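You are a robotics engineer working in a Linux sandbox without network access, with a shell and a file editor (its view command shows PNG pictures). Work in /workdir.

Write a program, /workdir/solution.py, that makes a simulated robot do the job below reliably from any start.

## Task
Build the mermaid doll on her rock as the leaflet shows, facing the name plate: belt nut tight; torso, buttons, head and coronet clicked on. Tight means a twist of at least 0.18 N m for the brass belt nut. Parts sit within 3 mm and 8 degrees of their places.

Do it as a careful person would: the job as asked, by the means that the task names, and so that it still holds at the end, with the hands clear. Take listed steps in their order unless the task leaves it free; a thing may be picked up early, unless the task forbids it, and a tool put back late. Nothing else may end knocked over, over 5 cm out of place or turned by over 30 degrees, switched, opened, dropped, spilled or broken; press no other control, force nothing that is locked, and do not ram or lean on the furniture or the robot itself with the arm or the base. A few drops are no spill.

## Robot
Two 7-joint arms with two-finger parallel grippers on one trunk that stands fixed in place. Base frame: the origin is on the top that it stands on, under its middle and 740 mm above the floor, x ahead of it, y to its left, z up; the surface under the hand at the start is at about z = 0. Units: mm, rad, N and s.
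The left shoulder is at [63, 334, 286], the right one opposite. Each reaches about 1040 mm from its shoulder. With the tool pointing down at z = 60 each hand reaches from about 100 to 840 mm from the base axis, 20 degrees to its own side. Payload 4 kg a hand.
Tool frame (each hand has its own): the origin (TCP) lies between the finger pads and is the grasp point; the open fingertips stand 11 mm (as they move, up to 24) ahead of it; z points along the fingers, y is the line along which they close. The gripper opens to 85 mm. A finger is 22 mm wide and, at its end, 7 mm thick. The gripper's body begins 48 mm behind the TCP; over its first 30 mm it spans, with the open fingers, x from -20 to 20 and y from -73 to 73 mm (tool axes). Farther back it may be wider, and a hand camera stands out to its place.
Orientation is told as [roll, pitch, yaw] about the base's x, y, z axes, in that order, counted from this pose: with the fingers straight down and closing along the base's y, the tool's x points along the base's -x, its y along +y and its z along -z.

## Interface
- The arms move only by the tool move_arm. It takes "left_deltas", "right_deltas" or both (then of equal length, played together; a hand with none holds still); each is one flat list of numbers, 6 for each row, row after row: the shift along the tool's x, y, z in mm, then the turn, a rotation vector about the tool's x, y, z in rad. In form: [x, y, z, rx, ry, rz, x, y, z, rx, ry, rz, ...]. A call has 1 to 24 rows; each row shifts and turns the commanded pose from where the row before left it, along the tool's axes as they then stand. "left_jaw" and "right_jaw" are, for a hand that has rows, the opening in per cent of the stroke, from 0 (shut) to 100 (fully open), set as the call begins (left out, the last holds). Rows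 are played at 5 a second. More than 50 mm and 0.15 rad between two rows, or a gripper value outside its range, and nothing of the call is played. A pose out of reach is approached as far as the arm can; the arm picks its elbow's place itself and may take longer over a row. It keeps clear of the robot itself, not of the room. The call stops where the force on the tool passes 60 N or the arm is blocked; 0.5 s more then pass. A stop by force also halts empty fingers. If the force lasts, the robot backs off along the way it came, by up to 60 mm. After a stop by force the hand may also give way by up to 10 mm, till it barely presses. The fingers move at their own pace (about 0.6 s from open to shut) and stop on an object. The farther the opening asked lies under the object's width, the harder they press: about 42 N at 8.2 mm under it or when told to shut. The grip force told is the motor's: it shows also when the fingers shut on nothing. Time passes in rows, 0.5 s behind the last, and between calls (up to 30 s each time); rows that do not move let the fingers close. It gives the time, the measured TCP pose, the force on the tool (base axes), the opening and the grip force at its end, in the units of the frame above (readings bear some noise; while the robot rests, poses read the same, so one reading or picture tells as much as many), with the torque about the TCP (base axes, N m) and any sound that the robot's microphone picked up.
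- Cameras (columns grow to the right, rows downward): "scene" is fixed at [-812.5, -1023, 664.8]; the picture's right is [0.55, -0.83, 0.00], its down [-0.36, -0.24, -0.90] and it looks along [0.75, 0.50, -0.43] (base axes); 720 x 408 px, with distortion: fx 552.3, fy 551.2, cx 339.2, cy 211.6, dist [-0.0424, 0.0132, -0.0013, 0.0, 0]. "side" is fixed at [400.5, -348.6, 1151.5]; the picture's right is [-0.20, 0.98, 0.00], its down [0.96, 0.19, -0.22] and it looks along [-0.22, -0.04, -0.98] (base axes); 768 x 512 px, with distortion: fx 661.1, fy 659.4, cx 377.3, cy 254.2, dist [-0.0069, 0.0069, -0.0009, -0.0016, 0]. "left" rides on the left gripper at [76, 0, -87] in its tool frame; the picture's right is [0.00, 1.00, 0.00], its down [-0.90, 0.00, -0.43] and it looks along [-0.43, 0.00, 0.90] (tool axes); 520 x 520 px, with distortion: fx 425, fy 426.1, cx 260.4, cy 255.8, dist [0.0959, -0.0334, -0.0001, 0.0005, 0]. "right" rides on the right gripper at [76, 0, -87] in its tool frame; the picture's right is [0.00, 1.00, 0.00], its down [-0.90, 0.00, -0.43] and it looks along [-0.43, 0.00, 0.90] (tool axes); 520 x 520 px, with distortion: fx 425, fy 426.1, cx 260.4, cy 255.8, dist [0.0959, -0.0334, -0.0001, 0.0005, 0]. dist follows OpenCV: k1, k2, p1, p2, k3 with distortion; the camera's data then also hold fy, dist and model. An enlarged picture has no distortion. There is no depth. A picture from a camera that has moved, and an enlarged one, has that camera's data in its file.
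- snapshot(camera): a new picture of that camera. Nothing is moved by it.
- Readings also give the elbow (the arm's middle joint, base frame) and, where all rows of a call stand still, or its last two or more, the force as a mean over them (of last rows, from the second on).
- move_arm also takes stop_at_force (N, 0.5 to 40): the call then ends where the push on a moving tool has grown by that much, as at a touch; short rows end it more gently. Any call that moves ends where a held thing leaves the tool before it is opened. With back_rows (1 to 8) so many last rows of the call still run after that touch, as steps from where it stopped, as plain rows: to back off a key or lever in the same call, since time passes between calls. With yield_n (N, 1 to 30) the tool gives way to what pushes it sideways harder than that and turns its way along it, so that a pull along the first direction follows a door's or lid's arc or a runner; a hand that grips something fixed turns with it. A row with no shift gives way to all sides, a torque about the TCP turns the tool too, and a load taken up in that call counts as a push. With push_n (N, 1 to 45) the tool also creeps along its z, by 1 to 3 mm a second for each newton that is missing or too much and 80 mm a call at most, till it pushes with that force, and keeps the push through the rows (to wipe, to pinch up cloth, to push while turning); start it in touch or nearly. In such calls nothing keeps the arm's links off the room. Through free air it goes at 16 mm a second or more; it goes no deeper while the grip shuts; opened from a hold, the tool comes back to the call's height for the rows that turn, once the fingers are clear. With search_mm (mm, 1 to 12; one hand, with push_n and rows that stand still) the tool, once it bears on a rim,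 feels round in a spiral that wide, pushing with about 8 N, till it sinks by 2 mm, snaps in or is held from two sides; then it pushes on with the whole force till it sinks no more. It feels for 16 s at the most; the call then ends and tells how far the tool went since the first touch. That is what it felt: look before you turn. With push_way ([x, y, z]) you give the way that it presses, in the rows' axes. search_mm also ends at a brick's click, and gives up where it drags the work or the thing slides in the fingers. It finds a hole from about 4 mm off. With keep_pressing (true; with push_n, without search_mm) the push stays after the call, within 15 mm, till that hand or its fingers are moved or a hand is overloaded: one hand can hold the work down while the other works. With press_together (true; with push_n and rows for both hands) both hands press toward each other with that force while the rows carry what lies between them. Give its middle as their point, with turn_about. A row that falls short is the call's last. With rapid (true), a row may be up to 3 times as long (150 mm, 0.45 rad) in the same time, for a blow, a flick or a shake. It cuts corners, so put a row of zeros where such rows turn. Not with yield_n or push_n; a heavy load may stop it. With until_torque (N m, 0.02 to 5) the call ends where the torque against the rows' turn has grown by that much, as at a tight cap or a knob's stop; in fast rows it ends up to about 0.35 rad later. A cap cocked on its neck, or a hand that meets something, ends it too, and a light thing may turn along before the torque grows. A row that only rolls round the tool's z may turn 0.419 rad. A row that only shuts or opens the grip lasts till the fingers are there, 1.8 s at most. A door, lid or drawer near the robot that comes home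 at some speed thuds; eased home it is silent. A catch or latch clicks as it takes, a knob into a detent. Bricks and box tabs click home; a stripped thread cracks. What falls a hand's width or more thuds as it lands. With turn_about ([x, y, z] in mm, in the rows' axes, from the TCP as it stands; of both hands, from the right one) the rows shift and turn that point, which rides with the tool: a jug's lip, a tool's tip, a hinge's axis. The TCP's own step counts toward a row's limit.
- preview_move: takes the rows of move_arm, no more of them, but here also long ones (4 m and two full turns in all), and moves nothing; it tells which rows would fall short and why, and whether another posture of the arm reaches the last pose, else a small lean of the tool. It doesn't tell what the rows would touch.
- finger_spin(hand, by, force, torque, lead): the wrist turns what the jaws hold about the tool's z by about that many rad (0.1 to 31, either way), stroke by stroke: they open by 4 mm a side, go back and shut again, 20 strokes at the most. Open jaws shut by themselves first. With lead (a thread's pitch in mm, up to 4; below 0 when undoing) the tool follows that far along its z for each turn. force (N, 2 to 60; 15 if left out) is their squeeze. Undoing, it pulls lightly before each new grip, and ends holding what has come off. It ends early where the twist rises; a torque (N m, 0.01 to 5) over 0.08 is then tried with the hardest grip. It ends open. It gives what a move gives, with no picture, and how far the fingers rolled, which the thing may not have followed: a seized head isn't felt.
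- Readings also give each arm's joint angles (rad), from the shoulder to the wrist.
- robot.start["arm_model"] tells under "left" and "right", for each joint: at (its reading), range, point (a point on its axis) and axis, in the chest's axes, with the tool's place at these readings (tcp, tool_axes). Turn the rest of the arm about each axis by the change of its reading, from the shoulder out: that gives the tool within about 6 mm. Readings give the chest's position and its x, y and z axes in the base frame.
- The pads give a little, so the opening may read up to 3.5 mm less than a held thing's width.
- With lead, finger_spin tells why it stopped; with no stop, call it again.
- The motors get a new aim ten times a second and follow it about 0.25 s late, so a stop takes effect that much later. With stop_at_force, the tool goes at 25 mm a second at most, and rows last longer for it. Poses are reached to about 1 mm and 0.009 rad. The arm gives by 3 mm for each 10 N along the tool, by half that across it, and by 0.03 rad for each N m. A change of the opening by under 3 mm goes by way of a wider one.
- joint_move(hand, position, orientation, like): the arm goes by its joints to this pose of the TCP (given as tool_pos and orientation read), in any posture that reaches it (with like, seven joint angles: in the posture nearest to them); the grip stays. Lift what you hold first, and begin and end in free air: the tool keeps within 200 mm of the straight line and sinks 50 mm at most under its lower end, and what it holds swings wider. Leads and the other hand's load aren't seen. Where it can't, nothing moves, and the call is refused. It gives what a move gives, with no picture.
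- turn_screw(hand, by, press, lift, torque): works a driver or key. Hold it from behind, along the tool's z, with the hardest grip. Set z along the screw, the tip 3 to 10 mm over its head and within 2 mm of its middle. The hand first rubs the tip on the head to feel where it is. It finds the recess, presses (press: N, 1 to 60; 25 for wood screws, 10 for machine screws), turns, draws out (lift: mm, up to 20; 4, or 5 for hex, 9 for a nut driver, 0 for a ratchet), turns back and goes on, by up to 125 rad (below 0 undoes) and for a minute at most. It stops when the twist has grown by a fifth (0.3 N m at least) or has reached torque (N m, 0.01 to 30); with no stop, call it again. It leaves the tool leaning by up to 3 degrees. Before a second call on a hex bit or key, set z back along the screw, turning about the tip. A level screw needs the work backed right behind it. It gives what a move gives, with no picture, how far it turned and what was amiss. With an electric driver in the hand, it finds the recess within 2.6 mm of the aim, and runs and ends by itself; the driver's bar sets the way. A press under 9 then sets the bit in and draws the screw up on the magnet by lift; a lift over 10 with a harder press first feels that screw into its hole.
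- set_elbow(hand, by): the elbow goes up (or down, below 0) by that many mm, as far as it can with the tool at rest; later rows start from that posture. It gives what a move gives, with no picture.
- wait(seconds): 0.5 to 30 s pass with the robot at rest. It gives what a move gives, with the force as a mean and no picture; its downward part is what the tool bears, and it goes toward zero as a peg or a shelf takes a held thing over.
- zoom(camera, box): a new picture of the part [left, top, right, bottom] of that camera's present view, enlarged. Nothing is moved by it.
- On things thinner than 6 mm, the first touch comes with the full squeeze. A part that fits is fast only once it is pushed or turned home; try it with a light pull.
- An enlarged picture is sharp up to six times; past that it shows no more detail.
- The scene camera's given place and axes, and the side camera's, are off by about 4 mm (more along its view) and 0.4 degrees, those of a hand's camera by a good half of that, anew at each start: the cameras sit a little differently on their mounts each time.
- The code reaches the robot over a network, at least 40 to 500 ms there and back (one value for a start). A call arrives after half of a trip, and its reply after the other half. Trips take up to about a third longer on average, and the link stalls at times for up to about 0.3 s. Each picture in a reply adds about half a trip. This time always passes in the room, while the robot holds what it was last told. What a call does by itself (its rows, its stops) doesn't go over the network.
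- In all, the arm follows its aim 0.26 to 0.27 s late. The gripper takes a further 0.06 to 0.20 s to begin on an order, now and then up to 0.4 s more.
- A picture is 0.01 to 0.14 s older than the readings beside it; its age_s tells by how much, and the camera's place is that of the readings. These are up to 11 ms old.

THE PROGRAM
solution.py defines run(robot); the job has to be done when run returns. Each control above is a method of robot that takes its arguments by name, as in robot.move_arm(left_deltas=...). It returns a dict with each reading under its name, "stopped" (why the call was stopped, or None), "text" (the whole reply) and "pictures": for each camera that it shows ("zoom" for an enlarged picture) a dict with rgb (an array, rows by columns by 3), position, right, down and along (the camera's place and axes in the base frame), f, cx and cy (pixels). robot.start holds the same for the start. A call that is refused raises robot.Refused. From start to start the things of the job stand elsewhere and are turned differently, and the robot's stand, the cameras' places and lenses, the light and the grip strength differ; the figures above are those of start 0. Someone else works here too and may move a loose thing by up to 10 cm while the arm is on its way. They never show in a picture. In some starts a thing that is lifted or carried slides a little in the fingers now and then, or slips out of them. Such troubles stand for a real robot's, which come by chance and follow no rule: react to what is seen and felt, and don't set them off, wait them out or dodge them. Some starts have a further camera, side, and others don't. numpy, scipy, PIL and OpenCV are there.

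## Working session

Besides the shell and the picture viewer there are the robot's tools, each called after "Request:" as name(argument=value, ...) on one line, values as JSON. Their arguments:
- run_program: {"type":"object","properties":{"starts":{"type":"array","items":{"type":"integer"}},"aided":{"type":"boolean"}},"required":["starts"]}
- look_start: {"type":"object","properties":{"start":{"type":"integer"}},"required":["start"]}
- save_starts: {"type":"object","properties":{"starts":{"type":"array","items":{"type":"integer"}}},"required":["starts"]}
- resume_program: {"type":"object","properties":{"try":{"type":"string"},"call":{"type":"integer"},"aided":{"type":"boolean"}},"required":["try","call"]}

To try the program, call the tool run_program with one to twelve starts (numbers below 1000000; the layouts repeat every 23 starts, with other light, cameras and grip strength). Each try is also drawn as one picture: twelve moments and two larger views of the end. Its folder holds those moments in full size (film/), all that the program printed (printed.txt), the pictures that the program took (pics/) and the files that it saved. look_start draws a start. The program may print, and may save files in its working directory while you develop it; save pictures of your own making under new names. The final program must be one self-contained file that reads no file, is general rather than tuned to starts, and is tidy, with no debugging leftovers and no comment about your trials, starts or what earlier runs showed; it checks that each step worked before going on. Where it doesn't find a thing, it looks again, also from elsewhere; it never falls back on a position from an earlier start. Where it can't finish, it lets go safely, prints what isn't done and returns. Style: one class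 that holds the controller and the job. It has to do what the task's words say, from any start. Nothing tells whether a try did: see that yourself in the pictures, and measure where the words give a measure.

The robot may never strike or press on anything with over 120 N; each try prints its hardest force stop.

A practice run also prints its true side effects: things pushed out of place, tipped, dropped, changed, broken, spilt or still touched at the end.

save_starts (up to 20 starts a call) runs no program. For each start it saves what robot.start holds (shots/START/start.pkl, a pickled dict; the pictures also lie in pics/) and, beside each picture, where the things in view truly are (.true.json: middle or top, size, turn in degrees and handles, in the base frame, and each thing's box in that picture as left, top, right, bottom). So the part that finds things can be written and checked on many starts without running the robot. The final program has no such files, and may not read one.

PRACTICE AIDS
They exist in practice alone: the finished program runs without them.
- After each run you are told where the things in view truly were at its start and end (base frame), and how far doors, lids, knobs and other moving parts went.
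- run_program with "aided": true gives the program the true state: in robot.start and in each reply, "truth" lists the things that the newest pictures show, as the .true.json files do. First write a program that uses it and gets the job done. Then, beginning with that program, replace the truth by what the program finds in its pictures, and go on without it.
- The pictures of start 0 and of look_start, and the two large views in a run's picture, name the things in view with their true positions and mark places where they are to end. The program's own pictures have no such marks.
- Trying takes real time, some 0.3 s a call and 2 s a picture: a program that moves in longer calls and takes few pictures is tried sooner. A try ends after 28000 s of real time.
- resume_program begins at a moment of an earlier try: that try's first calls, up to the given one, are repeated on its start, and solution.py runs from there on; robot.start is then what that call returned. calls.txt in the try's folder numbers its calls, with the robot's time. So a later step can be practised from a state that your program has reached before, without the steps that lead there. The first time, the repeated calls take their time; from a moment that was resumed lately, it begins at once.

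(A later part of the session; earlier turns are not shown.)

Request:
run_program(starts=[0,2,22,1,4,6,12,17,18,8,11,19], aided=true)

```text
start 0: the program ran to its end; ended at 1104 s after 516 calls; force stops 0; side effects: none; picture: runs/032_start0/film.png
truly, at the start (base frame, mm): display rock middle [208.0, -464.0, 88.0], turned -99.0 degrees; pink tail fin middle [206.0, -297.0, 6.0], turned -99.0 degrees; purple tail section middle [238.0, -188.0, 12.0], turned -75.0 degrees; blue tail section middle [381.0, -300.0, 12.0], turned -99.0 degrees; teal tail section middle [340.0, -219.0, 12.0], turned -98.0 degrees; green tail section middle [300.0, -302.0, 12.0], turned -99.0 degrees; yellow hip frill middle [427.0, -226.0, 5.0], turned -125.0 degrees; right doll arm middle [253.0, -692.0, 53.0], turned -107.0 degrees; left doll arm middle [232.0, -761.0, 53.0], turned -106.0 degrees; pearl necklace middle [87.0, -696.0, 12.0], turned -107.0 degrees; red yarn wig middle [156.0, -772.0, 47.0], turned -107.0 degrees; felt seaweed middle [140.0, -105.0, 35.0], turned -85.0 degrees; orange starfish middle [152.0, -180.0, 7.0], turned -114.0 degrees; white sea urchin middle [435.0, -131.0, 10.0], turned -110.0 degrees; brass belt nut middle [354.0, -135.0, 6.0], turned -104.0 degrees; doll torso middle [191.0, -646.0, 48.0], turned -107.0 degrees
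truly, at the end (base frame, mm): display rock middle [208.0, -464.0, 88.0], turned -99.0 degrees; pink tail fin middle [206.0, -297.0, 6.0], turned -99.0 degrees; purple tail section middle [238.0, -188.0, 12.0], turned -75.0 degrees; blue tail section middle [381.0, -300.0, 12.0], turned -99.0 degrees; teal tail section middle [340.0, -219.0, 12.0], turned -98.0 degrees; green tail section middle [300.0, -302.0, 12.0], turned -99.0 degrees; yellow hip frill middle [427.0, -226.0, 5.0], turned -125.0 degrees; right doll arm middle [196.0, -427.0, 181.0], turned -99.0 degrees; left doll arm middle [185.0, -496.0, 180.0], turned -99.0 degrees; pearl necklace middle [209.0, -465.0, 219.0], turned -129.0 degrees; red yarn wig middle [155.0, -771.0, 47.0], turned -107.0 degrees; felt seaweed middle [140.0, -105.0, 35.0], turned -85.0 degrees; orange starfish middle [152.0, -180.0, 7.0], turned -114.0 degrees; white sea urchin middle [435.0, -131.0, 10.0], turned -110.0 degrees; brass belt nut middle [354.0, -135.0, 6.0], turned -104.0 degrees; doll torso middle [208.0, -464.0, 199.0], turned -99.0 degrees
This takes too long.
FAILED left arm
no time for head

start 2: the program ran to its end; ended at 1167 s after 482 calls; force stops 0; side effects: none; picture: runs/032_start2/film.png
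truly, at the start (base frame, mm): display rock middle [208.0, -464.0, 88.0], turned -99.0 degrees; pink tail fin middle [203.0, -315.0, 6.0], turned -109.0 degrees; purple tail section middle [247.0, -166.0, 12.0], turned -101.0 degrees; blue tail section middle [381.0, -300.0, 12.0], turned -99.0 degrees; teal tail section middle [323.0, -219.0, 12.0], turned -99.0 degrees; green tail section middle [300.0, -302.0, 12.0], turned -99.0 degrees; yellow hip frill middle [393.0, -206.0, 5.0], turned -103.0 degrees; right doll arm middle [272.0, -705.0, 53.0], turned -107.0 degrees; left doll arm middle [251.0, -774.0, 53.0], turned -107.0 degrees; pearl necklace middle [107.0, -708.0, 12.0], turned -107.0 degrees; red yarn wig middle [175.0, -784.0, 47.0], turned -107.0 degrees; red coral middle [59.0, -209.0, 31.0], turned -134.0 degrees; felt seaweed middle [152.0, -97.0, 35.0], turned -80.0 degrees; orange starfish middle [161.0, -192.0, 7.0], turned -134.0 degrees; white sea urchin middle [430.0, -122.0, 10.0], turned -131.0 degrees; brass belt nut middle [347.0, -143.0, 6.0], turned -98.0 degrees
truly, at the end (base frame, mm): display rock middle [208.0, -465.0, 88.0], turned -99.0 degrees; pink tail fin middle [203.0, -315.0, 6.0], turned -109.0 degrees; purple tail section middle [247.0, -166.0, 12.0], turned -101.0 degrees; blue tail section middle [381.0, -300.0, 12.0], turned -99.0 degrees; teal tail section middle [323.0, -219.0, 12.0], turned -99.0 degrees; green tail section middle [300.0, -302.0, 12.0], turned -99.0 degrees; yellow hip frill middle [393.0, -206.0, 5.0], turned -103.0 degrees; right doll arm middle [196.0, -427.0, 181.0], turned -99.0 degrees; left doll arm middle [249.0, -723.0, 20.0], turned 68.0 degrees; pearl necklace middle [208.0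, -465.0, 219.0], turned -129.0 degrees; red yarn wig middle [175.0, -784.0, 47.0], turned -107.0 degrees; red coral middle [59.0, -209.0, 31.0], turned -134.0 degrees; felt seaweed middle [152.0, -97.0, 35.0], turned -80.0 degrees; orange starfish middle [161.0, -192.0, 7.0], turned -134.0 degrees; white sea urchin middle [430.0, -122.0, 10.0], turned -131.0 degrees; brass belt nut middle [347.0, -143.0, 6.0], turned -98.0 degrees
This takes too long.
FAILED left arm
no time for wig

start 22: the program ran to its end; ended at 1096 s after 512 calls; force stops 0; side effects: none; picture: runs/032_start22/film.png
truly, at the start (base frame, mm): display rock middle [208.0, -464.0, 88.0], turned -99.0 degrees; pink tail fin middle [230.0, -275.0, 6.0], turned -113.0 degrees; purple tail section middle [276.0, -158.0, 12.0], turned -106.0 degrees; blue tail section middle [381.0, -300.0, 12.0], turned -99.0 degrees; teal tail section middle [323.0, -219.0, 12.0], turned -99.0 degrees; green tail section middle [300.0, -302.0, 12.0], turned -99.0 degrees; yellow hip frill middle [426.0, -212.0, 5.0], turned -117.0 degrees; right doll arm middle [240.0, -687.0, 53.0], turned -99.0 degrees; left doll arm middle [229.0, -758.0, 53.0], turned -98.0 degrees; pearl necklace middle [77.0, -714.0, 12.0], turned -99.0 degrees; red yarn wig middle [155.0, -779.0, 47.0], turned -99.0 degrees; red coral middle [110.0, -216.0, 31.0], turned -125.0 degrees; felt seaweed middle [165.0, -124.0, 35.0], turned -92.0 degrees; orange starfish middle [180.0, -194.0, 7.0], turned -114.0 degrees; white sea urchin middle [509.0, -174.0, 10.0], turned -112.0 degrees; brass belt nut middle [345.0, -142.0, 6.0], turned -99.0 degrees
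truly, at the end (base frame, mm): display rock middle [208.0, -465.0, 88.0], turned -99.0 degrees; pink tail fin middle [230.0, -275.0, 6.0], turned -113.0 degrees; purple tail section middle [276.0, -158.0, 12.0], turned -106.0 degrees; blue tail section middle [381.0, -300.0, 12.0], turned -99.0 degrees; teal tail section middle [323.0, -219.0, 12.0], turned -99.0 degrees; green tail section middle [300.0, -302.0, 12.0], turned -99.0 degrees; yellow hip frill middle [426.0, -212.0, 5.0], turned -117.0 degrees; right doll arm middle [196.0, -427.0, 181.0], turned -99.0 degrees; left doll arm middle [185.0, -496.0, 181.0], turned -99.0 degrees; pearl necklace middle [208.0, -465.0, 219.0], turned -129.0 degrees; red yarn wig middle [-43.0, -522.0, 12.0], turned -155.0 degrees; red coral middle [110.0, -216.0, 31.0], turned -125.0 degrees; felt seaweed middle [165.0, -124.0, 35.0], turned -92.0 degrees; orange starfish middle [180.0, -194.0, 7.0], turned -114.0 degrees; white sea urchin middle [509.0, -174.0, 10.0], turned -112.0 degrees; brass belt nut middle [345.0, -142.0, 6.0], turned -99.0 degrees
This takes too long.
FAILED wig

start 1: the program ran to its end; ended at 1227 s after 504 calls; force stops 0; side effects: none; picture: runs/032_start1/film.png
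truly, at the start (base frame, mm): display rock middle [279.0, 101.0, 88.0], turned -99.0 degrees; pink tail fin middle [172.0, 257.0, 6.0], turned -126.0 degrees; purple tail section middle [183.0, 428.0, 12.0], turned -80.0 degrees; blue tail section middle [452.0, 266.0, 12.0], turned -99.0 degrees; teal tail section middle [394.0, 346.0, 12.0], turned -99.0 degrees; green tail section middle [371.0, 264.0, 12.0], turned -99.0 degrees; yellow hip frill middle [492.0, 329.0, 5.0], turned -97.0 degrees; right doll arm middle [325.0, -118.0, 53.0], turned -111.0 degrees; left doll arm middle [299.0, -186.0, 53.0], turned -111.0 degrees; pearl necklace middle [160.0, -110.0, 12.0], turned -111.0 degrees; red yarn wig middle [222.0, -191.0, 47.0], turned -111.0 degrees; red coral middle [320.0, 357.0, 31.0], turned -99.0 degrees; felt seaweed middle [308.0, 428.0, 35.0], turned -134.0 degrees; orange starfish middle [234.0, 336.0, 7.0], turned -134.0 degrees; white sea urchin middle [537.0, 392.0, 10.0], turned -113.0 degrees; brass belt nut middle [416.0, 424.0, 6.0], turned -99.0 degrees
truly, at the end (base frame, mm): display rock middle [279.0, 101.0, 88.0], turned -99.0 degrees; pink tail fin middle [172.0, 257.0, 6.0], turned -126.0 degrees; purple tail section middle [183.0, 428.0, 12.0], turned -80.0 degrees; blue tail section middle [452.0, 266.0, 12.0], turned -99.0 degrees; teal tail section middle [394.0, 346.0, 12.0], turned -99.0 degrees; green tail section middle [371.0, 264.0, 12.0], turned -99.0 degrees; yellow hip frill middle [492.0, 329.0, 5.0], turned -97.0 degrees; right doll arm middle [267.0, 139.0, 181.0], turned -100.0 degrees; left doll arm middle [256.0, 70.0, 181.0], turned -99.0 degrees; pearl necklace middle [160.0, -111.0, 12.0], turned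 -111.0 degrees; red yarn wig middle [223.0, -192.0, 47.0], turned -109.0 degrees; red coral middle [320.0, 357.0, 31.0], turned -99.0 degrees; felt seaweed middle [308.0, 428.0, 35.0], turned -134.0 degrees; orange starfish middle [234.0, 336.0, 7.0], turned -134.0 degrees; white sea urchin middle [537.0, 392.0, 10.0], turned -113.0 degrees; brass belt nut middle [416.0, 424.0, 6.0], turned -99.0 degrees
no time for necklace?

start 4: the program ran to its end; ended at 1111 s after 542 calls; force stops 0; side effects: none; picture: runs/032_start4/film.png
truly, at the start (base frame, mm): display rock middle [279.0, 101.0, 88.0], turned -99.0 degrees; pink tail fin middle [123.0, 225.0, 6.0], turned -112.0 degrees; purple tail section middle [191.0, 446.0, 12.0], turned -95.0 degrees; blue tail section middle [452.0, 266.0, 12.0], turned -99.0 degrees; teal tail section middle [408.0, 353.0, 12.0], turned -96.0 degrees; green tail section middle [371.0, 264.0, 12.0], turned -99.0 degrees; yellow hip frill middle [508.0, 344.0, 5.0], turned -102.0 degrees; right doll arm middle [314.0, -114.0, 53.0], turned -114.0 degrees; left doll arm middle [285.0, -181.0, 53.0], turned -114.0 degrees; pearl necklace middle [150.0, -98.0, 12.0], turned -114.0 degrees; red yarn wig middle [208.0, -181.0, 47.0], turned -114.0 degrees; red coral middle [159.0, 367.0, 31.0], turned -81.0 degrees; felt seaweed middle [312.0, 367.0, 35.0], turned -129.0 degrees; orange starfish middle [236.0, 386.0, 7.0], turned -103.0 degrees; white sea urchin middle [529.0, 428.0, 10.0], turned -115.0 degrees; brass belt nut middle [433.0, 438.0, 6.0], turned -105.0 degrees
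truly, at the end (base frame, mm): display rock middle [279.0, 101.0, 88.0], turned -99.0 degrees; pink tail fin middle [123.0, 225.0, 6.0], turned -112.0 degrees; purple tail section middle [191.0, 446.0, 12.0], turned -95.0 degrees; blue tail section middle [452.0, 266.0, 12.0], turned -99.0 degrees; teal tail section middle [408.0, 353.0, 12.0], turned -96.0 degrees; green tail section middle [371.0, 264.0, 12.0], turned -99.0 degrees; yellow hip frill middle [508.0, 344.0, 5.0], turned -102.0 degrees; right doll arm middle [267.0, 139.0, 181.0], turned -100.0 degrees; left doll arm middle [262.0, 77.0, 190.0], turned -96.0 degrees; pearl necklace middle [280.0, 101.0, 219.0], turned -129.0 degrees; red yarn wig middle [208.0, -182.0, 47.0], turned -114.0 degrees; red coral middle [159.0, 367.0, 31.0], turned -81.0 degrees; felt seaweed middle [312.0, 367.0, 35.0], turned -129.0 degrees; orange starfish middle [236.0, 386.0, 7.0], turned -103.0 degrees; white sea urchin middle [529.0, 428.0, 10.0], turned -115.0 degrees; brass belt nut middle [433.0, 438.0, 6.0], turned -105.0 degrees
This takes too long.
FAILED left button
no time for head

start 6: the program ran to its end; ended at 1133 s after 458 calls; force stops 0; side effects: none; picture: runs/032_start6/film.png
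truly, at the start (base frame, mm): display rock middle [279.0, 101.0, 88.0], turned -99.0 degrees; pink tail fin middle [193.0, 231.0, 6.0], turned -77.0 degrees; purple tail section middle [337.0, 431.0, 12.0], turned -99.0 degrees; blue tail section middle [452.0, 266.0, 12.0], turned -99.0 degrees; teal tail section middle [394.0, 346.0, 12.0], turned -99.0 degrees; green tail section middle [371.0, 264.0, 12.0], turned -99.0 degrees; yellow hip frill middle [495.0, 344.0, 5.0], turned -105.0 degrees; right doll arm middle [355.0, -121.0, 53.0], turned -101.0 degrees; left doll arm middle [340.0, -192.0, 53.0], turned -101.0 degrees; pearl necklace middle [190.0, -141.0, 12.0], turned -101.0 degrees; red yarn wig middle [266.0, -210.0, 47.0], turned -101.0 degrees; red coral middle [320.0, 357.0, 31.0], turned -99.0 degrees; felt seaweed middle [286.0, 406.0, 35.0], turned -107.0 degrees; orange starfish middle [160.0, 345.0, 7.0], turned -70.0 degrees; white sea urchin middle [572.0, 411.0, 10.0], turned -79.0 degrees; brass belt nut middle [416.0, 424.0, 6.0], turned -99.0 degrees
truly, at the end (base frame, mm): display rock middle [279.0, 101.0, 88.0], turned -99.0 degrees; pink tail fin middle [193.0, 231.0, 6.0], turned -77.0 degrees; purple tail section middle [337.0, 431.0, 12.0], turned -99.0 degrees; blue tail section middle [452.0, 266.0, 12.0], turned -99.0 degrees; teal tail section middle [394.0, 346.0, 12.0], turned -99.0 degrees; green tail section middle [371.0, 264.0, 12.0], turned -99.0 degrees; yellow hip frill middle [495.0, 344.0, 5.0], turned -105.0 degrees; right doll arm middle [267.0, 139.0, 181.0], turned -99.0 degrees; left doll arm middle [498.0, -333.0, 12.0], turned -149.0 degrees; pearl necklace middle [189.0, -141.0, 12.0], turned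 -102.0 degrees; red yarn wig middle [264.0, -210.0, 47.0], turned -102.0 degrees; red coral middle [320.0, 357.0, 31.0], turned -99.0 degrees; felt seaweed middle [286.0, 406.0, 35.0], turned -107.0 degrees; orange starfish middle [160.0, 345.0, 7.0], turned -70.0 degrees; white sea urchin middle [572.0, 411.0, 10.0], turned -79.0 degrees; brass belt nut middle [416.0, 424.0, 6.0], turned -99.0 degrees
This takes too long.
FAILED right arm
This takes too long.
FAILED left arm
no time for necklace?

start 12: the program ran to its end; ended at 1215 s after 616 calls; force stops 0; side effects: none; picture: runs/032_start12/film.png
truly, at the start (base frame, mm): display rock middle [279.0, 101.0, 88.0], turned -99.0 degrees; pink tail fin middle [224.0, 241.0, 6.0], turned -112.0 degrees; purple tail section middle [336.0, 431.0, 12.0], turned -99.0 degrees; blue tail section middle [452.0, 266.0, 12.0], turned -99.0 degrees; teal tail section middle [393.0, 345.0, 12.0], turned -108.0 degrees; green tail section middle [371.0, 264.0, 12.0], turned -99.0 degrees; yellow hip frill middle [474.0, 344.0, 5.0], turned -99.0 degrees; right doll arm middle [343.0, -126.0, 53.0], turned -111.0 degrees; left doll arm middle [318.0, -193.0, 53.0], turned -111.0 degrees; pearl necklace middle [178.0, -118.0, 12.0], turned -111.0 degrees; red yarn wig middle [241.0, -198.0, 47.0], turned -111.0 degrees; red coral middle [319.0, 357.0, 31.0], turned -99.0 degrees; felt seaweed middle [271.0, 450.0, 35.0], turned -122.0 degrees; orange starfish middle [206.0, 378.0, 7.0], turned -101.0 degrees; white sea urchin middle [499.0, 413.0, 10.0], turned -116.0 degrees; brass belt nut middle [416.0, 424.0, 6.0], turned -99.0 degrees
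truly, at the end (base frame, mm): display rock middle [279.0, 101.0, 88.0], turned -99.0 degrees; pink tail fin middle [224.0, 241.0, 6.0], turned -112.0 degrees; purple tail section middle [336.0, 431.0, 12.0], turned -99.0 degrees; blue tail section middle [452.0, 266.0, 12.0], turned -99.0 degrees; teal tail section middle [393.0, 345.0, 12.0], turned -108.0 degrees; green tail section middle [371.0, 264.0, 12.0], turned -99.0 degrees; yellow hip frill middle [474.0, 344.0, 5.0], turned -99.0 degrees; right doll arm middle [267.0, 139.0, 181.0], turned -100.0 degrees; left doll arm middle [256.0, 69.0, 181.0], turned -98.0 degrees; pearl necklace middle [279.0, 100.0, 219.0], turned -132.0 degrees; red yarn wig middle [282.0, 101.0, 243.0], turned -99.0 degrees; red coral middle [319.0, 357.0, 31.0], turned -99.0 degrees; felt seaweed middle [271.0, 450.0, 35.0], turned -122.0 degrees; orange starfish middle [206.0, 378.0, 7.0], turned -101.0 degrees; white sea urchin middle [499.0, 413.0, 10.0], turned -116.0 degrees; brass belt nut middle [416.0, 424.0, 6.0], turned -99.0 degrees
no time for coronet

start 17: the program ran to its end; ended at 1169 s after 509 calls; force stops 0; side effects: none; picture: runs/032_start17/film.png
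truly, at the start (base frame, mm): display rock middle [279.0, 101.0, 88.0], turned -99.0 degrees; pink tail fin middle [262.0, 243.0, 6.0], turned -117.0 degrees; purple tail section middle [331.0, 429.0, 12.0], turned -101.0 degrees; blue tail section middle [452.0, 266.0, 12.0], turned -99.0 degrees; teal tail section middle [394.0, 346.0, 12.0], turned -99.0 degrees; green tail section middle [371.0, 264.0, 12.0], turned -99.0 degrees; yellow hip frill middle [480.0, 379.0, 5.0], turned -87.0 degrees; right doll arm middle [287.0, -83.0, 53.0], turned -97.0 degrees; left doll arm middle [278.0, -155.0, 53.0], turned -97.0 degrees; pearl necklace middle [125.0, -115.0, 12.0], turned -97.0 degrees; red yarn wig middle [205.0, -178.0, 47.0], turned -97.0 degrees; red coral middle [320.0, 357.0, 31.0], turned -99.0 degrees; felt seaweed middle [242.0, 415.0, 35.0], turned -78.0 degrees; orange starfish middle [177.0, 328.0, 7.0], turned -67.0 degrees; white sea urchin middle [582.0, 395.0, 10.0], turned -124.0 degrees; brass belt nut middle [416.0, 424.0, 6.0], turned -99.0 degrees
truly, at the end (base frame, mm): display rock middle [279.0, 101.0, 88.0], turned -99.0 degrees; pink tail fin middle [262.0, 243.0, 6.0], turned -117.0 degrees; purple tail section middle [331.0, 429.0, 12.0], turned -101.0 degrees; blue tail section middle [452.0, 266.0, 12.0], turned -99.0 degrees; teal tail section middle [394.0, 346.0, 12.0], turned -99.0 degrees; green tail section middle [371.0, 264.0, 12.0], turned -99.0 degrees; yellow hip frill middle [480.0, 379.0, 5.0], turned -87.0 degrees; right doll arm middle [267.0, 139.0, 181.0], turned -99.0 degrees; left doll arm middle [256.0, 70.0, 181.0], turned -99.0 degrees; pearl necklace middle [126.0, -116.0, 12.0], turned -97.0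 degrees; red yarn wig middle [206.0, -179.0, 47.0], turned -97.0 degrees; red coral middle [320.0, 357.0, 31.0], turned -99.0 degrees; felt seaweed middle [242.0, 415.0, 35.0], turned -78.0 degrees; orange starfish middle [177.0, 328.0, 7.0], turned -67.0 degrees; white sea urchin middle [582.0, 395.0, 10.0], turned -124.0 degrees; brass belt nut middle [416.0, 424.0, 6.0], turned -99.0 degrees
no time for necklace

start 18: the program ran to its end; ended at 1281 s after 568 calls; force stops 0; side effects: none; picture: runs/032_start18/film.png
truly, at the start (base frame, mm): display rock middle [279.0, 101.0, 88.0], turned -99.0 degrees; pink tail fin middle [235.0, 280.0, 6.0], turned -122.0 degrees; purple tail section middle [196.0, 462.0, 12.0], turned -81.0 degrees; blue tail section middle [451.0, 267.0, 12.0], turned -116.0 degrees; teal tail section middle [394.0, 346.0, 12.0], turned -99.0 degrees; green tail section middle [397.0, 232.0, 12.0], turned -118.0 degrees; yellow hip frill middle [474.0, 344.0, 5.0], turned -99.0 degrees; right doll arm middle [371.0, -135.0, 53.0], turned -99.0 degrees; left doll arm middle [359.0, -206.0, 53.0], turned -99.0 degrees; pearl necklace middle [207.0, -161.0, 12.0], turned -99.0 degrees; red yarn wig middle [285.0, -227.0, 47.0], turned -99.0 degrees; red coral middle [320.0, 357.0, 31.0], turned -99.0 degrees; felt seaweed middle [324.0, 433.0, 35.0], turned -107.0 degrees; orange starfish middle [154.0, 367.0, 7.0], turned -77.0 degrees; white sea urchin middle [545.0, 401.0, 10.0], turned -75.0 degrees; brass belt nut middle [416.0, 424.0, 6.0], turned -99.0 degrees
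truly, at the end (base frame, mm): display rock middle [279.0, 101.0, 88.0], turned -99.0 degrees; pink tail fin middle [252.0, 105.0, 34.0], turned -98.0 degrees; purple tail section middle [196.0, 462.0, 12.0], turned -81.0 degrees; blue tail section middle [451.0, 267.0, 12.0], turned -116.0 degrees; teal tail section middle [394.0, 346.0, 12.0], turned -99.0 degrees; green tail section middle [397.0, 232.0, 12.0], turned -118.0 degrees; yellow hip frill middle [474.0, 344.0, 5.0], turned -99.0 degrees; right doll arm middle [371.0, -135.0, 53.0], turned -99.0 degrees; left doll arm middle [359.0, -206.0, 53.0], turned -99.0 degrees; pearl necklace middle [207.0, -161.0, 12.0], turned -99.0 degrees; red yarn wig middle [285.0, -227.0, 47.0], turned -99.0 degrees; red coral middle [312.0, 168.0, 59.0], turned -98.0 degrees; felt seaweed middle [290.0, 26.0, 63.0], turned -100.0 degrees; orange starfish middle [259.0, 175.0, 35.0], turned -169.0 degrees; white sea urchin middle [238.0, 36.0, 38.0], turned -85.0 degrees; brass belt nut middle [416.0, 424.0, 6.0], turned -99.0 degrees
no time for purple?

start 8: the program ran to its end; ended at 1253 s after 559 calls; force stops 0; side effects: none; picture: runs/032_start8/film.png
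truly, at the start (base frame, mm): display rock middle [208.0, -464.0, 88.0], turned -99.0 degrees; pink tail fin middle [230.0, -268.0, 6.0], turned -135.0 degrees; purple tail section middle [266.0, -156.0, 12.0], turned -114.0 degrees; blue tail section middle [381.0, -300.0, 12.0], turned -99.0 degrees; teal tail section middle [352.0, -184.0, 12.0], turned -87.0 degrees; green tail section middle [301.0, -301.0, 12.0], turned -111.0 degrees; yellow hip frill middle [429.0, -228.0, 5.0], turned -90.0 degrees; right doll arm middle [272.0, -719.0, 53.0], turned -119.0 degrees; left doll arm middle [236.0, -782.0, 53.0], turned -119.0 degrees; pearl necklace middle [110.0, -686.0, 12.0], turned -119.0 degrees; red yarn wig middle [160.0, -775.0, 47.0], turned -119.0 degrees; red coral middle [103.0, -242.0, 31.0], turned -73.0 degrees; felt seaweed middle [26.0, -125.0, 35.0], turned -69.0 degrees; orange starfish middle [185.0, -199.0, 7.0], turned -99.0 degrees; white sea urchin middle [483.0, -157.0, 10.0], turned -101.0 degrees; brass belt nut middle [376.0, -110.0, 6.0], turned -114.0 degrees
truly, at the end (base frame, mm): display rock middle [208.0, -464.0, 88.0], turned -99.0 degrees; pink tail fin middle [181.0, -460.0, 34.0], turned -99.0 degrees; purple tail section middle [266.0, -156.0, 12.0], turned -114.0 degrees; blue tail section middle [381.0, -300.0, 12.0], turned -99.0 degrees; teal tail section middle [352.0, -184.0, 12.0], turned -87.0 degrees; green tail section middle [276.0, -260.0, 12.0], turned -111.0 degrees; yellow hip frill middle [429.0, -228.0, 5.0], turned -90.0 degrees; right doll arm middle [272.0, -719.0, 53.0], turned -119.0 degrees; left doll arm middle [236.0, -782.0, 53.0], turned -119.0 degrees; pearl necklace middle [110.0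, -686.0, 12.0], turned -119.0 degrees; red yarn wig middle [160.0, -775.0, 47.0], turned -119.0 degrees; red coral middle [242.0, -398.0, 59.0], turned -99.0 degrees; felt seaweed middle [219.0, -540.0, 63.0], turned -96.0 degrees; orange starfish middle [-28.0, -853.0, 7.0], turned -37.0 degrees; white sea urchin middle [168.0, -529.0, 38.0], turned -25.0 degrees; brass belt nut middle [376.0, -110.0, 6.0], turned -114.0 degrees
This takes too long.
FAILED starfish
no time for purple

start 11: the program ran to its end; ended at 1092 s after 563 calls; force stops 0; side effects: none; picture: runs/032_start11/film.png
truly, at the start (base frame, mm): display rock middle [279.0, 101.0, 88.0], turned -99.0 degrees; pink tail fin middle [219.0, 232.0, 6.0], turned -89.0 degrees; purple tail section middle [334.0, 433.0, 12.0], turned -131.0 degrees; blue tail section middle [452.0, 266.0, 12.0], turned -99.0 degrees; teal tail section middle [394.0, 346.0, 12.0], turned -99.0 degrees; green tail section middle [371.0, 264.0, 12.0], turned -99.0 degrees; yellow hip frill middle [446.0, 348.0, 5.0], turned -130.0 degrees; right doll arm middle [277.0, -124.0, 53.0], turned -115.0 degrees; left doll arm middle [247.0, -190.0, 53.0], turned -114.0 degrees; pearl necklace middle [113.0, -105.0, 12.0], turned -115.0 degrees; red yarn wig middle [170.0, -190.0, 47.0], turned -115.0 degrees; red coral middle [199.0, 341.0, 31.0], turned -115.0 degrees; orange starfish middle [283.0, 373.0, 7.0], turned -81.0 degrees; white sea urchin middle [528.0, 401.0, 10.0], turned -63.0 degrees; brass belt nut middle [416.0, 424.0, 6.0], turned -99.0 degrees; doll torso middle [222.0, -71.0, 48.0], turned -115.0 degrees
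truly, at the end (base frame, mm): display rock middle [279.0, 101.0, 88.0], turned -99.0 degrees; pink tail fin middle [251.0, 104.0, 34.0], turned -97.0 degrees; purple tail section middle [279.0, 101.0, 52.0], turned -126.0 degrees; blue tail section middle [279.0, 101.0, 76.0], turned -142.0 degrees; teal tail section middle [279.0, 101.0, 100.0], turned -94.0 degrees; green tail section middle [279.0, 101.0, 124.0], turned -101.0 degrees; yellow hip frill middle [446.0, 348.0, 5.0], turned -130.0 degrees; right doll arm middle [277.0, -124.0, 53.0], turned -115.0 degrees; left doll arm middle [247.0, -190.0, 53.0], turned -114.0 degrees; pearl necklace middle [113.0, -105.0, 12.0], turned -115.0 degrees; red yarn wig middle [170.0, -190.0, 47.0], turned -115.0 degrees; red coral middle [312.0, 167.0, 59.0], turned -98.0 degrees; felt seaweed middle [289.0, 26.0, 63.0], turned -96.0 degrees; orange starfish middle [261.0, 173.0, 35.0], turned -99.0 degrees; white sea urchin middle [238.0, 37.0, 38.0], turned -103.0 degrees; brass belt nut middle [416.0, 424.0, 6.0], turned -99.0 degrees
no time for frill?

start 19: the program ran to its end; ended at 1082 s after 532 calls; force stops 0; side effects: md fin on the floor; picture: runs/032_start19/film.png
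truly, at the start (base frame, mm): display rock middle [279.0, 101.0, 88.0], turned -99.0 degrees; pink tail fin middle [238.0, 263.0, 6.0], turned -91.0 degrees; purple tail section middle [348.0, 412.0, 12.0], turned -87.0 degrees; blue tail section middle [452.0, 266.0, 12.0], turned -99.0 degrees; teal tail section middle [371.0, 327.0, 12.0], turned -117.0 degrees; green tail section middle [403.0, 233.0, 12.0], turned -115.0 degrees; yellow hip frill middle [487.0, 347.0, 5.0], turned -108.0 degrees; right doll arm middle [367.0, -145.0, 53.0], turned -104.0 degrees; left doll arm middle [349.0, -215.0, 53.0], turned -104.0 degrees; pearl necklace middle [202.0, -157.0, 12.0], turned -104.0 degrees; red yarn wig middle [273.0, -229.0, 47.0], turned -104.0 degrees; red coral middle [168.0, 358.0, 31.0], turned -63.0 degrees; felt seaweed middle [189.0, 426.0, 35.0], turned -91.0 degrees; orange starfish middle [288.0, 367.0, 7.0], turned -86.0 degrees; white sea urchin middle [552.0, 396.0, 10.0], turned -128.0 degrees; brass belt nut middle [430.0, 436.0, 6.0], turned -109.0 degrees
truly, at the end (base frame, mm): display rock middle [279.0, 101.0, 88.0], turned -99.0 degrees; pink tail fin middle [-316.0, -454.0, -713.0], turned 154.0 degrees; purple tail section middle [280.0, 101.0, 40.0], turned -80.0 degrees; blue tail section middle [279.0, 102.0, 64.0], turned -89.0 degrees; teal tail section middle [280.0, 101.0, 88.0], turned 126.0 degrees; green tail section middle [280.0, 101.0, 112.0], turned -159.0 degrees; yellow hip frill middle [279.0, 101.0, 129.0], turned -100.0 degrees; right doll arm middle [367.0, -145.0, 53.0], turned -104.0 degrees; left doll arm middle [349.0, -215.0, 53.0], turned -104.0 degrees; pearl necklace middle [202.0, -157.0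, 12.0], turned -104.0 degrees; red yarn wig middle [273.0, -229.0, 47.0], turned -104.0 degrees; red coral middle [168.0, 358.0, 31.0], turned -63.0 degrees; felt seaweed middle [189.0, 426.0, 35.0], turned -91.0 degrees; orange starfish middle [288.0, 367.0, 7.0], turned -86.0 degrees; white sea urchin middle [552.0, 396.0, 10.0], turned -128.0 degrees; brass belt nut middle [430.0, 436.0, 6.0], turned -109.0 degrees
This takes too long.
FAILED fin
no time for nut!
```

```bash
cd /workdir; cp tidy_031.py solution.py; cat le; f(){ awk -v n="== $2 real" 'index($0,"] == "){on=index($0,n)} on' runs/032_start$1/log.txt | grep -E "DROP|LYING|grasp|Setback|SET_DOWN| set \[|RAKE|inspect|PUSH|SLIDE.*True" | sed -E 's/\[[0-9. ]+\] cpu [0-9]+//; s/^\[[0-9]+ /[/; s/, \[[0-9., ]+\]\)\]//' | cut -c1-125; }; echo 19 fin; f 19 fin | head -22; echo 8 starfish; f 8 starfish
```

```text
#!/bin/bash
# ./le RUN 'part' : events for one part
awk -v p="== $2 real" 'index($0,"== "){f=index($0,p)>0; next} f' runs/$1/log.txt | grep -v "jaws\|doll #\|peg #\|load #\|examine\|FORCE\| search\|lower left\|on purpose" | sed -E 's/^\[[0-9]+ ([0-9]+)s\] +/\1 /; s/\[[ 0-9.]+\] cpu/cpu/; s/; the commanded.*//; s/Setback: //; s/\.0//g; s/, \[[0-9, ]+\]\)\]//' | sed "s/ $2//" | cut -c1-125
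19 fin
[107s]  grasp fin right cost 24 tilt -26 w 26 lean 0
[125s]  DROP fin at [275.3 210.7 284.6]
[129s] Setback: dropped on purpose.
[175s]  LYING #28-32 fin [248.7 217.5  21. ] lean 22  [([248.0, 217.0, 21.0], -101.0
[175s]  grasp fin right cost 13 tilt 0 w 30 lean 22
[216s]  SET_DOWN fin
[226s]  set [240.2 244.8   0. ] lean 0 True
[226s]  grasp fin right cost 22 tilt -26 w 26 lean 0
[242s] Setback: the rock is not where it was.
[265s]  LYING #44-44 fin none  [([-16.0, -610.0, 395.0], -18.0
[270s]  LYING #45-45 fin none  [([-16.0, -610.0, 395.0], -18.0
[278s]  LYING #46-46 fin none  [([-16.0, -610.0, 395.0], -18.0
[287s]  LYING #47-50 fin none  [([-17.0, -610.0, 395.0], -18.0
[296s]  LYING #51-51 fin none  [([-17.0, -610.0, 395.0], -18.0
[310s]  LYING #52-52 fin none  [([-17.0, -610.0, 395.0], -18.0
[318s]  LYING #53-53 fin none  [([-17.0, -610.0, 395.0], -18.0
[357s]  LYING #54-58 fin [ 335.5 -189.    57. ] lean 90  [([342.0, -238.0, 131.0], 7.0
[357s]  grasp fin left cost 96 tilt -42 w 26 lean 90
[381s] Setback: the fin is not where it was.
[422s]  LYING #60-64 fin [ 344.1 -173.    46.4] lean 89  [([332.0, -228.0, 118.0], -13.0
[422s]  grasp fin left cost 30 tilt -42 w 26 lean 89
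[446s] Setback: the fin is not where it was.
8 starfish
[362s]  grasp starfish left cost 28 tilt -12 w 40 lean 0
[393s]  DROP starfish at [ 184.9 -207.9  189.3]
[397s] Setback: dropped on purpose.
[430s]  LYING #73-75 starfish [ 123.2 -388.2    7. ] lean 180  [([124.0, -389.0, 7.0], 5.0
[455s]  RAKE starfish True
[484s]  LYING #76-78 starfish [  91.1 -415.9    7. ] lean 180  [([91.0, -416.0, 7.0], 5.0
[484s]  grasp starfish right cost 88 tilt 47 w 40 lean 180
[506s]  SET_DOWN starfish
[528s]  set [ -49.9 -845.7   15.4] lean 67 False
[535s]  LYING #83-85 starfish [ -29.9 -850.7    7. ] lean 0  [([-33.0, -852.0, 7.0], -168.0
[535s]  grasp starfish right cost 3 tilt -0 w 40 lean 0
[555s]  SET_DOWN starfish
[580s]  set [ -31.5 -850.5    0. ] lean 0 True
[580s]  grasp starfish right cost 3 tilt -0 w 40 lean 0
[615s]  SET_DOWN starfish
[628s]  set [ -40.6 -851.6    0. ] lean 0 True
[628s]  grasp starfish right cost 3 tilt -0 w 40 lean 0
[647s]  SET_DOWN starfish
[672s]  set [ -30.9 -851.3    0. ] lean 0 True
[672s]  grasp starfish right cost 3 tilt -0 w 40 lean 0
[706s]  SET_DOWN starfish
[732s]  set [ -30.8 -851.5    0. ] lean 0 True
[732s] Setback: there is no free grip on the starfish.
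[733s]  grasp starfish right cost 3 tilt -0 w 40 lean 0
[766s]  SET_DOWN starfish
[792s]  set [ -30.  -852.2    0. ] lean 0 True
```

```bash
cd /workdir; for a in "0:left arm" "2:left arm" "6:right arm" "6:left arm" "4:left arm"; do echo "--- $a"; ./le 032_start${a%%:*} "${a##*:}" | grep -v "SLIDE False\|SET_DOWN" | cut -c1-100 | head -32; done; grep "doll #" runs/032_start19/log.txt | head -2
```

```text
--- 0:left arm
412 grasp right cost 11 tilt 0 w 16 lean 0
441 DROP at [ 249.9 -764.2  181.8]
447 grasp right cost 15 tilt 6 w 16 lean 6
485 inspect #92 [11.1 10.6  6.6 13.4  8.2  7.2]
485 the is not on its peg.
493 LYING #93-97 none cpu 18 [([188, -489, 190], -99
518 LYING #98-102 none cpu 17 [([188, -489, 190], -99
545 LYING #103-107 none cpu 17 [([188, -489, 190], -99
572 LYING #108-112 none cpu 13 [([188, -489, 190], -99
588 LYING #113-117 none cpu 14 [([188, -489, 190], -99
613 LYING #118-122 none cpu 15 [([188, -489, 190], -99
631 LYING #123-127 none cpu 15 [([188, -489, 190], -99
649 LYING #128-132 none cpu 14 [([188, -489, 190], -99
674 LYING #133-137 none cpu 14 [([188, -489, 190], -99
691 LYING #138-140 none cpu 9 [([188, -489, 190], -99
706 there is no view of that place.
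726 LYING #146-150 none cpu 14 [([188, -489, 190], -99
770 NOT UPRIGHT right [-0.1  0.2  0.6  2.2 -0.   1.   0.4] [-0.6  0.2  0.   2.1  0.1  1.   0.2]
770 LYING #151-156 none cpu 17 [([188, -489, 190], -99
780 LYING #157-161 none cpu 16 [([188, -489, 190], -99
806 LYING #162-166 none cpu 15 [([188, -489, 190], -99
823 This takes too long.
824 FAILED
--- 2:left arm
362 grasp right cost 11 tilt -0 w 16 lean 0
396 DROP at [ 254.5 -711.1  203.4]
423 LYING #67-72 [ 248.7 -722.2   20.1] lean 97 cpu 17 [([249, -723, 20], 68
423 SLIDE head False
423 RAKE False
423 there is no free grip on the.
450 LYING #73-78 [ 248.6 -721.9   20. ] lean 97 cpu 17 [([249, -723, 20], 68
450 SLIDE head False
450 RAKE False
450 there is no free grip on the.
479 LYING #79-84 [ 248.3 -721.9   19.4] lean 97 cpu 19 [([249, -723, 20], 68
479 SLIDE head False
479 RAKE False
479 there is no free grip on the.
508 LYING #85-90 [ 248.5 -722.1   20.3] lean 97 cpu 19 [([249, -723, 20], 68
508 SLIDE head False
508 RAKE False
508 there is no free grip on the.
536 LYING #91-96 [ 248.7 -722.2   20.7] lean 97 cpu 18 [([249, -723, 20], 68
536 SLIDE head False
536 RAKE False
536 there is no free grip on the.
564 LYING #97-102 [ 248.6 -721.9   20. ] lean 97 cpu 17 [([249, -723, 20], 68
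564 SLIDE head False
564 RAKE False
564 there is no free grip on the.
590 LYING #103-108 [ 248.4 -721.9   20.5] lean 97 cpu 16 [([249, -723, 20], 68
590 SLIDE head False
590 RAKE False
590 there is no free grip on the.
617 LYING #109-114 [ 248.4 -721.8   19.8] lean 97 cpu 17 [([249, -723, 20], 68
617 SLIDE head False
--- 6:right arm
154 grasp right cost 11 tilt -0 w 16 lean 0
172 DROP at [ 371.7 -128.1  176.8]
179 grasp right cost 16 tilt 6 w 16 lean 7
215 inspect #47 [ 9.3  7.6  5.4 11.2  6.6  7.1]
215 the is not on its peg.
219 LYING #48-52 none cpu 15 [([269, 130, 188], -99
255 LYING #53-57 none cpu 15 [([269, 130, 188], -99
277 there is no view of that place.
300 LYING #63-67 none cpu 15 [([269, 130, 188], -99
329 LYING #68-72 none cpu 15 [([269, 130, 188], -99
354 there is no view of that place.
377 LYING #78-82 none cpu 16 [([269, 130, 188], -99
401 LYING #83-87 none cpu 17 [([269, 130, 188], -99
428 there is no view of that place.
450 NOT UPRIGHT left [ 1.1 -0.5  0.4  2.3  0.1  0.9  0.3] [ 0.3 -0.4 -0.   2.3 -0.4  1.   0.9]
450 LYING #93-97 none cpu 16 [([269, 130, 188], -99
476 LYING #98-102 none cpu 15 [([269, 130, 188], -99
501 there is no view of that place.
520 NOT UPRIGHT left [ 1.1 -0.5  0.4  2.3  0.1  1.   0.3] [ 0.3 -0.4 -0.   2.2 -0.4  1.   0.9]
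520 LYING #108-112 none cpu 15 [([269, 130, 188], -99
545 LYING #113-117 none cpu 16 [([269, 130, 188], -99
570 This takes too long.
571 FAILED
--- 6:left arm
571 grasp left cost 11 tilt 0 w 16 lean 0
589 DROP at [323.2 -81.8 237.7]
614 LYING #121-126 [ 331.4 -117.5   19.5] lean 97 cpu 16 [([333, -118, 20], 111
614 grasp left cost 16 tilt 0 w 11 lean 97
656 set [  37.4 -187.8   61.6] lean 26 False
709 LYING #131-136 [  17.2 -178.3   12. ] lean 96 cpu 14 [([17, -179, 12], 7
709 grasp left cost 15 tilt 15 w 16 lean 96
781 set [ 281.  -324.4   19.6] lean 97 False
829 LYING #141-146 [ 251.6 -322.1   12.2] lean 97 cpu 16 [([252, -323, 12], 92
829 grasp right cost 21 tilt 47 w 16 lean 97
870 set [ 487.7 -303.    60.1] lean 17 False
889 LYING #151-156 [ 474.3 -305.3   20.3] lean 79 cpu 15 [([474, -305, 21], 62
919 RAKE True
938 LYING #157-162 [ 498.  -250.4   23.5] lean 83 cpu 14 [([498, -251, 24], 57
938 grasp right cost 27 tilt -0 w 14 lean 83
973 This takes too long.
990 set [ 470.3 -335.8   54.8] lean 17 False
990 FAILED
--- 4:left arm
363 grasp right cost 13 tilt -0 w 16 lean 0
386 DROP at [ 302.8 -185.6  174.3]
394 NOT UPRIGHT right [ 0.6 -0.4  0.4  2.2 -0.2  1.   0.9] [-0.1 -0.4  0.   2.2 -0.4  1.1  1.3]
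394 LYING #67-71 none cpu 13 [([288, -180, 61], -104
427 LYING #72-76 none cpu 16 [([288, -180, 61], -104
450 grasp left cost 23 tilt -0 w 16 lean 0
489 inspect #86 [39.  11.6 18.3 25.7 32.1 32.4]
489 the rock is not where it was.
493 recognise rock False [14.7 17.9 20.1 18.  32.  31.8]
499 recognise rock True [17.8 18.2 18.  47.  46.9 21.4]
504 inspect #94 [18.2 18.  47.  46.9 21.4 32.9]
504 the rock is not where it was.
508 recognise rock False [ 8.2 18.8 20.7 20.4 32.8 32.9]
514 recognise rock True [18.9 16.6 15.9 47.5 47.5 21.3]
519 INSPECT #103 0.23 height 15.4 lean 1.4 turn 1.5 xy [-0.1 -0.1]
519 PUSH_DOWN
519 poke left tilt -0
530 INSPECT #105 0.19 height -1.5 lean 0 turn -2.7 xy [-0.4  0.3]
[111 242s]  doll #40 0.00 [0. 0. 0. 0. 0. 0.]
[225 536s]  doll #74 0.67 [ 3.6  0.  -0.  -0.   0.   0. ]
```

```bash
cd /workdir; for a in "22:wig" "4:left button"; do echo "--- $a"; ./le 032_start${a%%:*} "${a##*:}" | grep -v "SLIDE False\|SET_DOWN" | cut -c1-100 | head -24; done
```

```text
--- 22:wig
595 grasp right cost 8 tilt -0 w 56 lean 0
628 DROP at [ 156.  -760.2  162.3]
630 ['drop'] move_arm  {'heard': 'thud'} F [-0.5  0.1  0.6] w 57.2 z 161.8
666 LYING #126-131 [ 230.4 -727.    39.2] lean 133 cpu 22 [([231, -727, 41], -11
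703 RAKE True
728 LYING #132-137 [ 210.8 -697.5   37.1] lean 180 cpu 20 [([211, -697, 38], 30
728 grasp right cost 13 tilt 0 w 54 lean 180
750 the fingers did not shut on the.
785 LYING #140-145 [ 216.7 -675.1   37.1] lean 180 cpu 18 [([217, -675, 38], 45
785 grasp right cost 19 tilt 15 w 56 lean 180
836 set [-112.9 -833.6   32.6] lean 97 False
859 LYING #150-155 [ -72.3 -851.5   14.7] lean 48 cpu 17 [([-71, -851, 12], -112
859 grasp right cost 23 tilt 0 w 56 lean 48
903 there is no free way for the right hand.
906 there is no free way for the right hand.
909 there is no free way for the right hand.
912 there is no free way for the right hand.
915 there is no free way for the right hand.
933 set [ -47.6 -532.4   34.1] lean 40 False
933 the can't be fitted with this grip.
961 LYING #170-175 [ -41.3 -544.7   12.4] lean 62 cpu 17 [([-40, -545, 12], -147
961 grasp right cost 16 tilt 15 w 56 lean 62
984 ['travel'] move_arm stopped in row 7 (right hand): the held thing left the tool  F [-0.7  0.1 -0
984 short [ -30.2 -498.2   70.7] [ -29.2 -498.4   69.6] [-1.4  0.8  0.4  2.1  0.   1.   0.4] [-1.7  
--- 4:left button
629 grasp left cost 7 tilt 0 w 16 lean 0
651 DROP at [193.2 -23.2 191.9]
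653 ['drop'] move_arm  {'heard': 'thud'} F [-0.6  1.  -0.1] w 20.1 z 191.2
665 LYING #131-135 [192.  -20.7  13.2] lean 0 cpu 3 []
665 grasp left cost 7 tilt -0 w 16 lean 0
685 the rock is not where it was.
691 recognise rock True [15.6 14.9 15.1 34.5 34.4 17.2]
694 the rock is not where it was.
701 recognise rock True [16.2 14.6 14.7 33.8 33.6 16.3]
710 a move was stopped: stopped in row 9 (left hand): the force on the tool changed by as much as wa
725 set [ 397.8 -242.1    0. ] lean 0 True
725 the can't be fitted with this grip.
726 grasp left cost 7 tilt -0 w 16 lean 0
762 the rock is not where it was.
769 recognise rock True [19.4 14.5  4.9 35.  35.  11.3]
772 the rock is not where it was.
779 recognise rock True [18.6  7.4  5.1 33.8 33.8 10.5]
788 a move was stopped: stopped in row 9 (left hand): the force on the tool changed by as much as wa
819 set [ 389.7 -290.6    0. ] lean 0 True
819 the can't be fitted with this grip.
820 grasp right cost 9 tilt -0 w 16 lean 0
862 ['swing'] joint_move stopped (right hand): the held thing left the tool {'heard': 'thud'} F [ 0.
862 a move was stopped: stopped (right hand): the held thing left the tool
872 LYING #165-169 [ 395.6 -240.4    5.1] lean 166 cpu 3 []
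```

```bash
cd /workdir; grep -B12 -m1 "not on its peg" runs/032_start0/log.txt | cut -c1-125; grep -B5 -m1 "not on its peg" runs/032_start6/log.txt | cut -c1-125;  grep -B5 -m1 "inspect #86" runs/032_start4/log.txt | cut -c1-125; grep -B4 "doll #40" runs/032_start19/log.txt | cut -c1-125; grep -h "lower left.* of 15" runs/028*/log.txt | awk '{printf "%s ", $5}' | cut -c1-500; cd tools; python3 vv.py 4 380 o 032_start0 85 90 92 032_start6 47 032_start4 86 103 105 032_start19 40
```

```text
[225 465s]  doll #86 0.37 [ 0.8  0.5 -0.   0.   0.   0.1]
[226 465s]  peg #87 [23.5 11.5] [-0.1 -0.2 -0.   0.   0.   0.3]
[228 467s]  load #88 0.46/0.51 [ 0.2  0.3  0.  -0.2 -0.2 -0.1] w 17.3 to seat [  2.2  -2.6 102.4]
[230 472s]  load #89 0.16/0.23 [-0.1  0.1 -0.  -0.1 -0.2 -0.3] w 16.7 to seat [-1.9  1.4 18.9]
[231 476s]    ['lower'] move_arm stopped in row 12 (right hand): FORCE  F [0.3 0.1 0.6] w 16.7 z 241.7
[231 476s]  lower left 12.7 of 15 F [0.3 0.1 0.6]
[233 477s]  load #90 0.12/0.26 [-0.   0.1 -0.  -0.2 -0.1  0.2] w 16.7 to seat [-0.4 -0.6 15.7]
[234 480s]    ['lower'] move_arm stopped in row 10 (right hand): FORCE  F [-0.8  0.9  1. ] w 16.1 z 239.5
[234 480s]  lower left 10.5 of 15 F [-0.8  0.9  1. ]
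[235 482s]  jaws 24: w 23.5 grip 0 dz 0.0 [0.3 0.4 0.4]
[238 485s]  doll #91 0.59 [ 0.4  0.1 -0.  -0.  -0.   0.1]
[239 485s]  inspect #92 [11.1 10.6  6.6 13.4  8.2  7.2]
[239 485s] Setback: the left arm is not on its peg.
[108 211s]    ['lower'] move_arm stopped in row 14 (right hand): FORCE  F [-0.3  0.4  0.4] w 16.5 z 238.7
[108 211s]  lower left 9.8 of 15 F [-0.3  0.4  0.4]
[109 212s]  jaws 24: w 24.9 grip 0 dz 0.0 [ 0.2 -0.7 -0.1]
[112 215s]  doll #46 0.59 [-0.3  0.1 -0.   0.  -0.   0.1]
[113 215s]  inspect #47 [ 9.3  7.6  5.4 11.2  6.6  7.1]
[113 215s] Setback: the right arm is not on its peg.
[216 479s]  load #85 0.26/0.32 [-0.2 -0.2 -2.2  0.6  2.3  0.2] w 15.9 to seat [-0.4  0.5 19.7]
[217 484s]    ['lower'] move_arm stopped in row 16 (left hand): FORCE  F [-0.6  0.1  0.5] w 15.9 z 234.6
[217 484s]  lower left 6.4 of 15 F [-0.6  0.1  0.5]
[218 485s]  jaws 24: w 24.1 grip 0 dz 0.0 [ 0.3 -0.6  0.8]
[221 489s]  doll #86 0.32 [ 0.3 -0.3 -0.   0.  -0.  -0.4]
[221 489s]  inspect #86 [39.  11.6 18.3 25.7 32.1 32.4]
[102 228s]  examine #37 r fin 0.58 [241.  245.1  -0. ] -140 d [-0.8  0.3 -0.  -0.  -0.  -1.4]
[104 232s]  examine #38 r fin 0.61 [241.  245.2  -0. ] -140 d [-0.  0. -0. -0.  0. -0.]
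[106 235s]  jaws -59: w 25.9 grip 34 dz -0.2 [0.4 0.  0.9]
[107 235s]  load #39 0.61/0.63 [ 0.5  0.1 -0.1 -0.2 -0.2  0.2] w 25.9 to seat 
[111 242s]  doll #40 0.00 [0. 0. 0. 0. 0. 0.]
-0.4 11.9 1.2 4.7 -0.6 -0.9 4.1 12.3 -0.0 12.3 -0.2 4.9 -0.8 1.1 3.9 13.3 12.6 12.9 -0.5 7.6 4.5 0.1 0.5 4.2 0.9 0.2 4.9 -0.3 -0.2 4.0 -0.5 12.5 -0.1 4.0 -1.0 -1.0 4.0 12.2 0.6 1.0 4.3 -0.4 -0.8 4.6 
```

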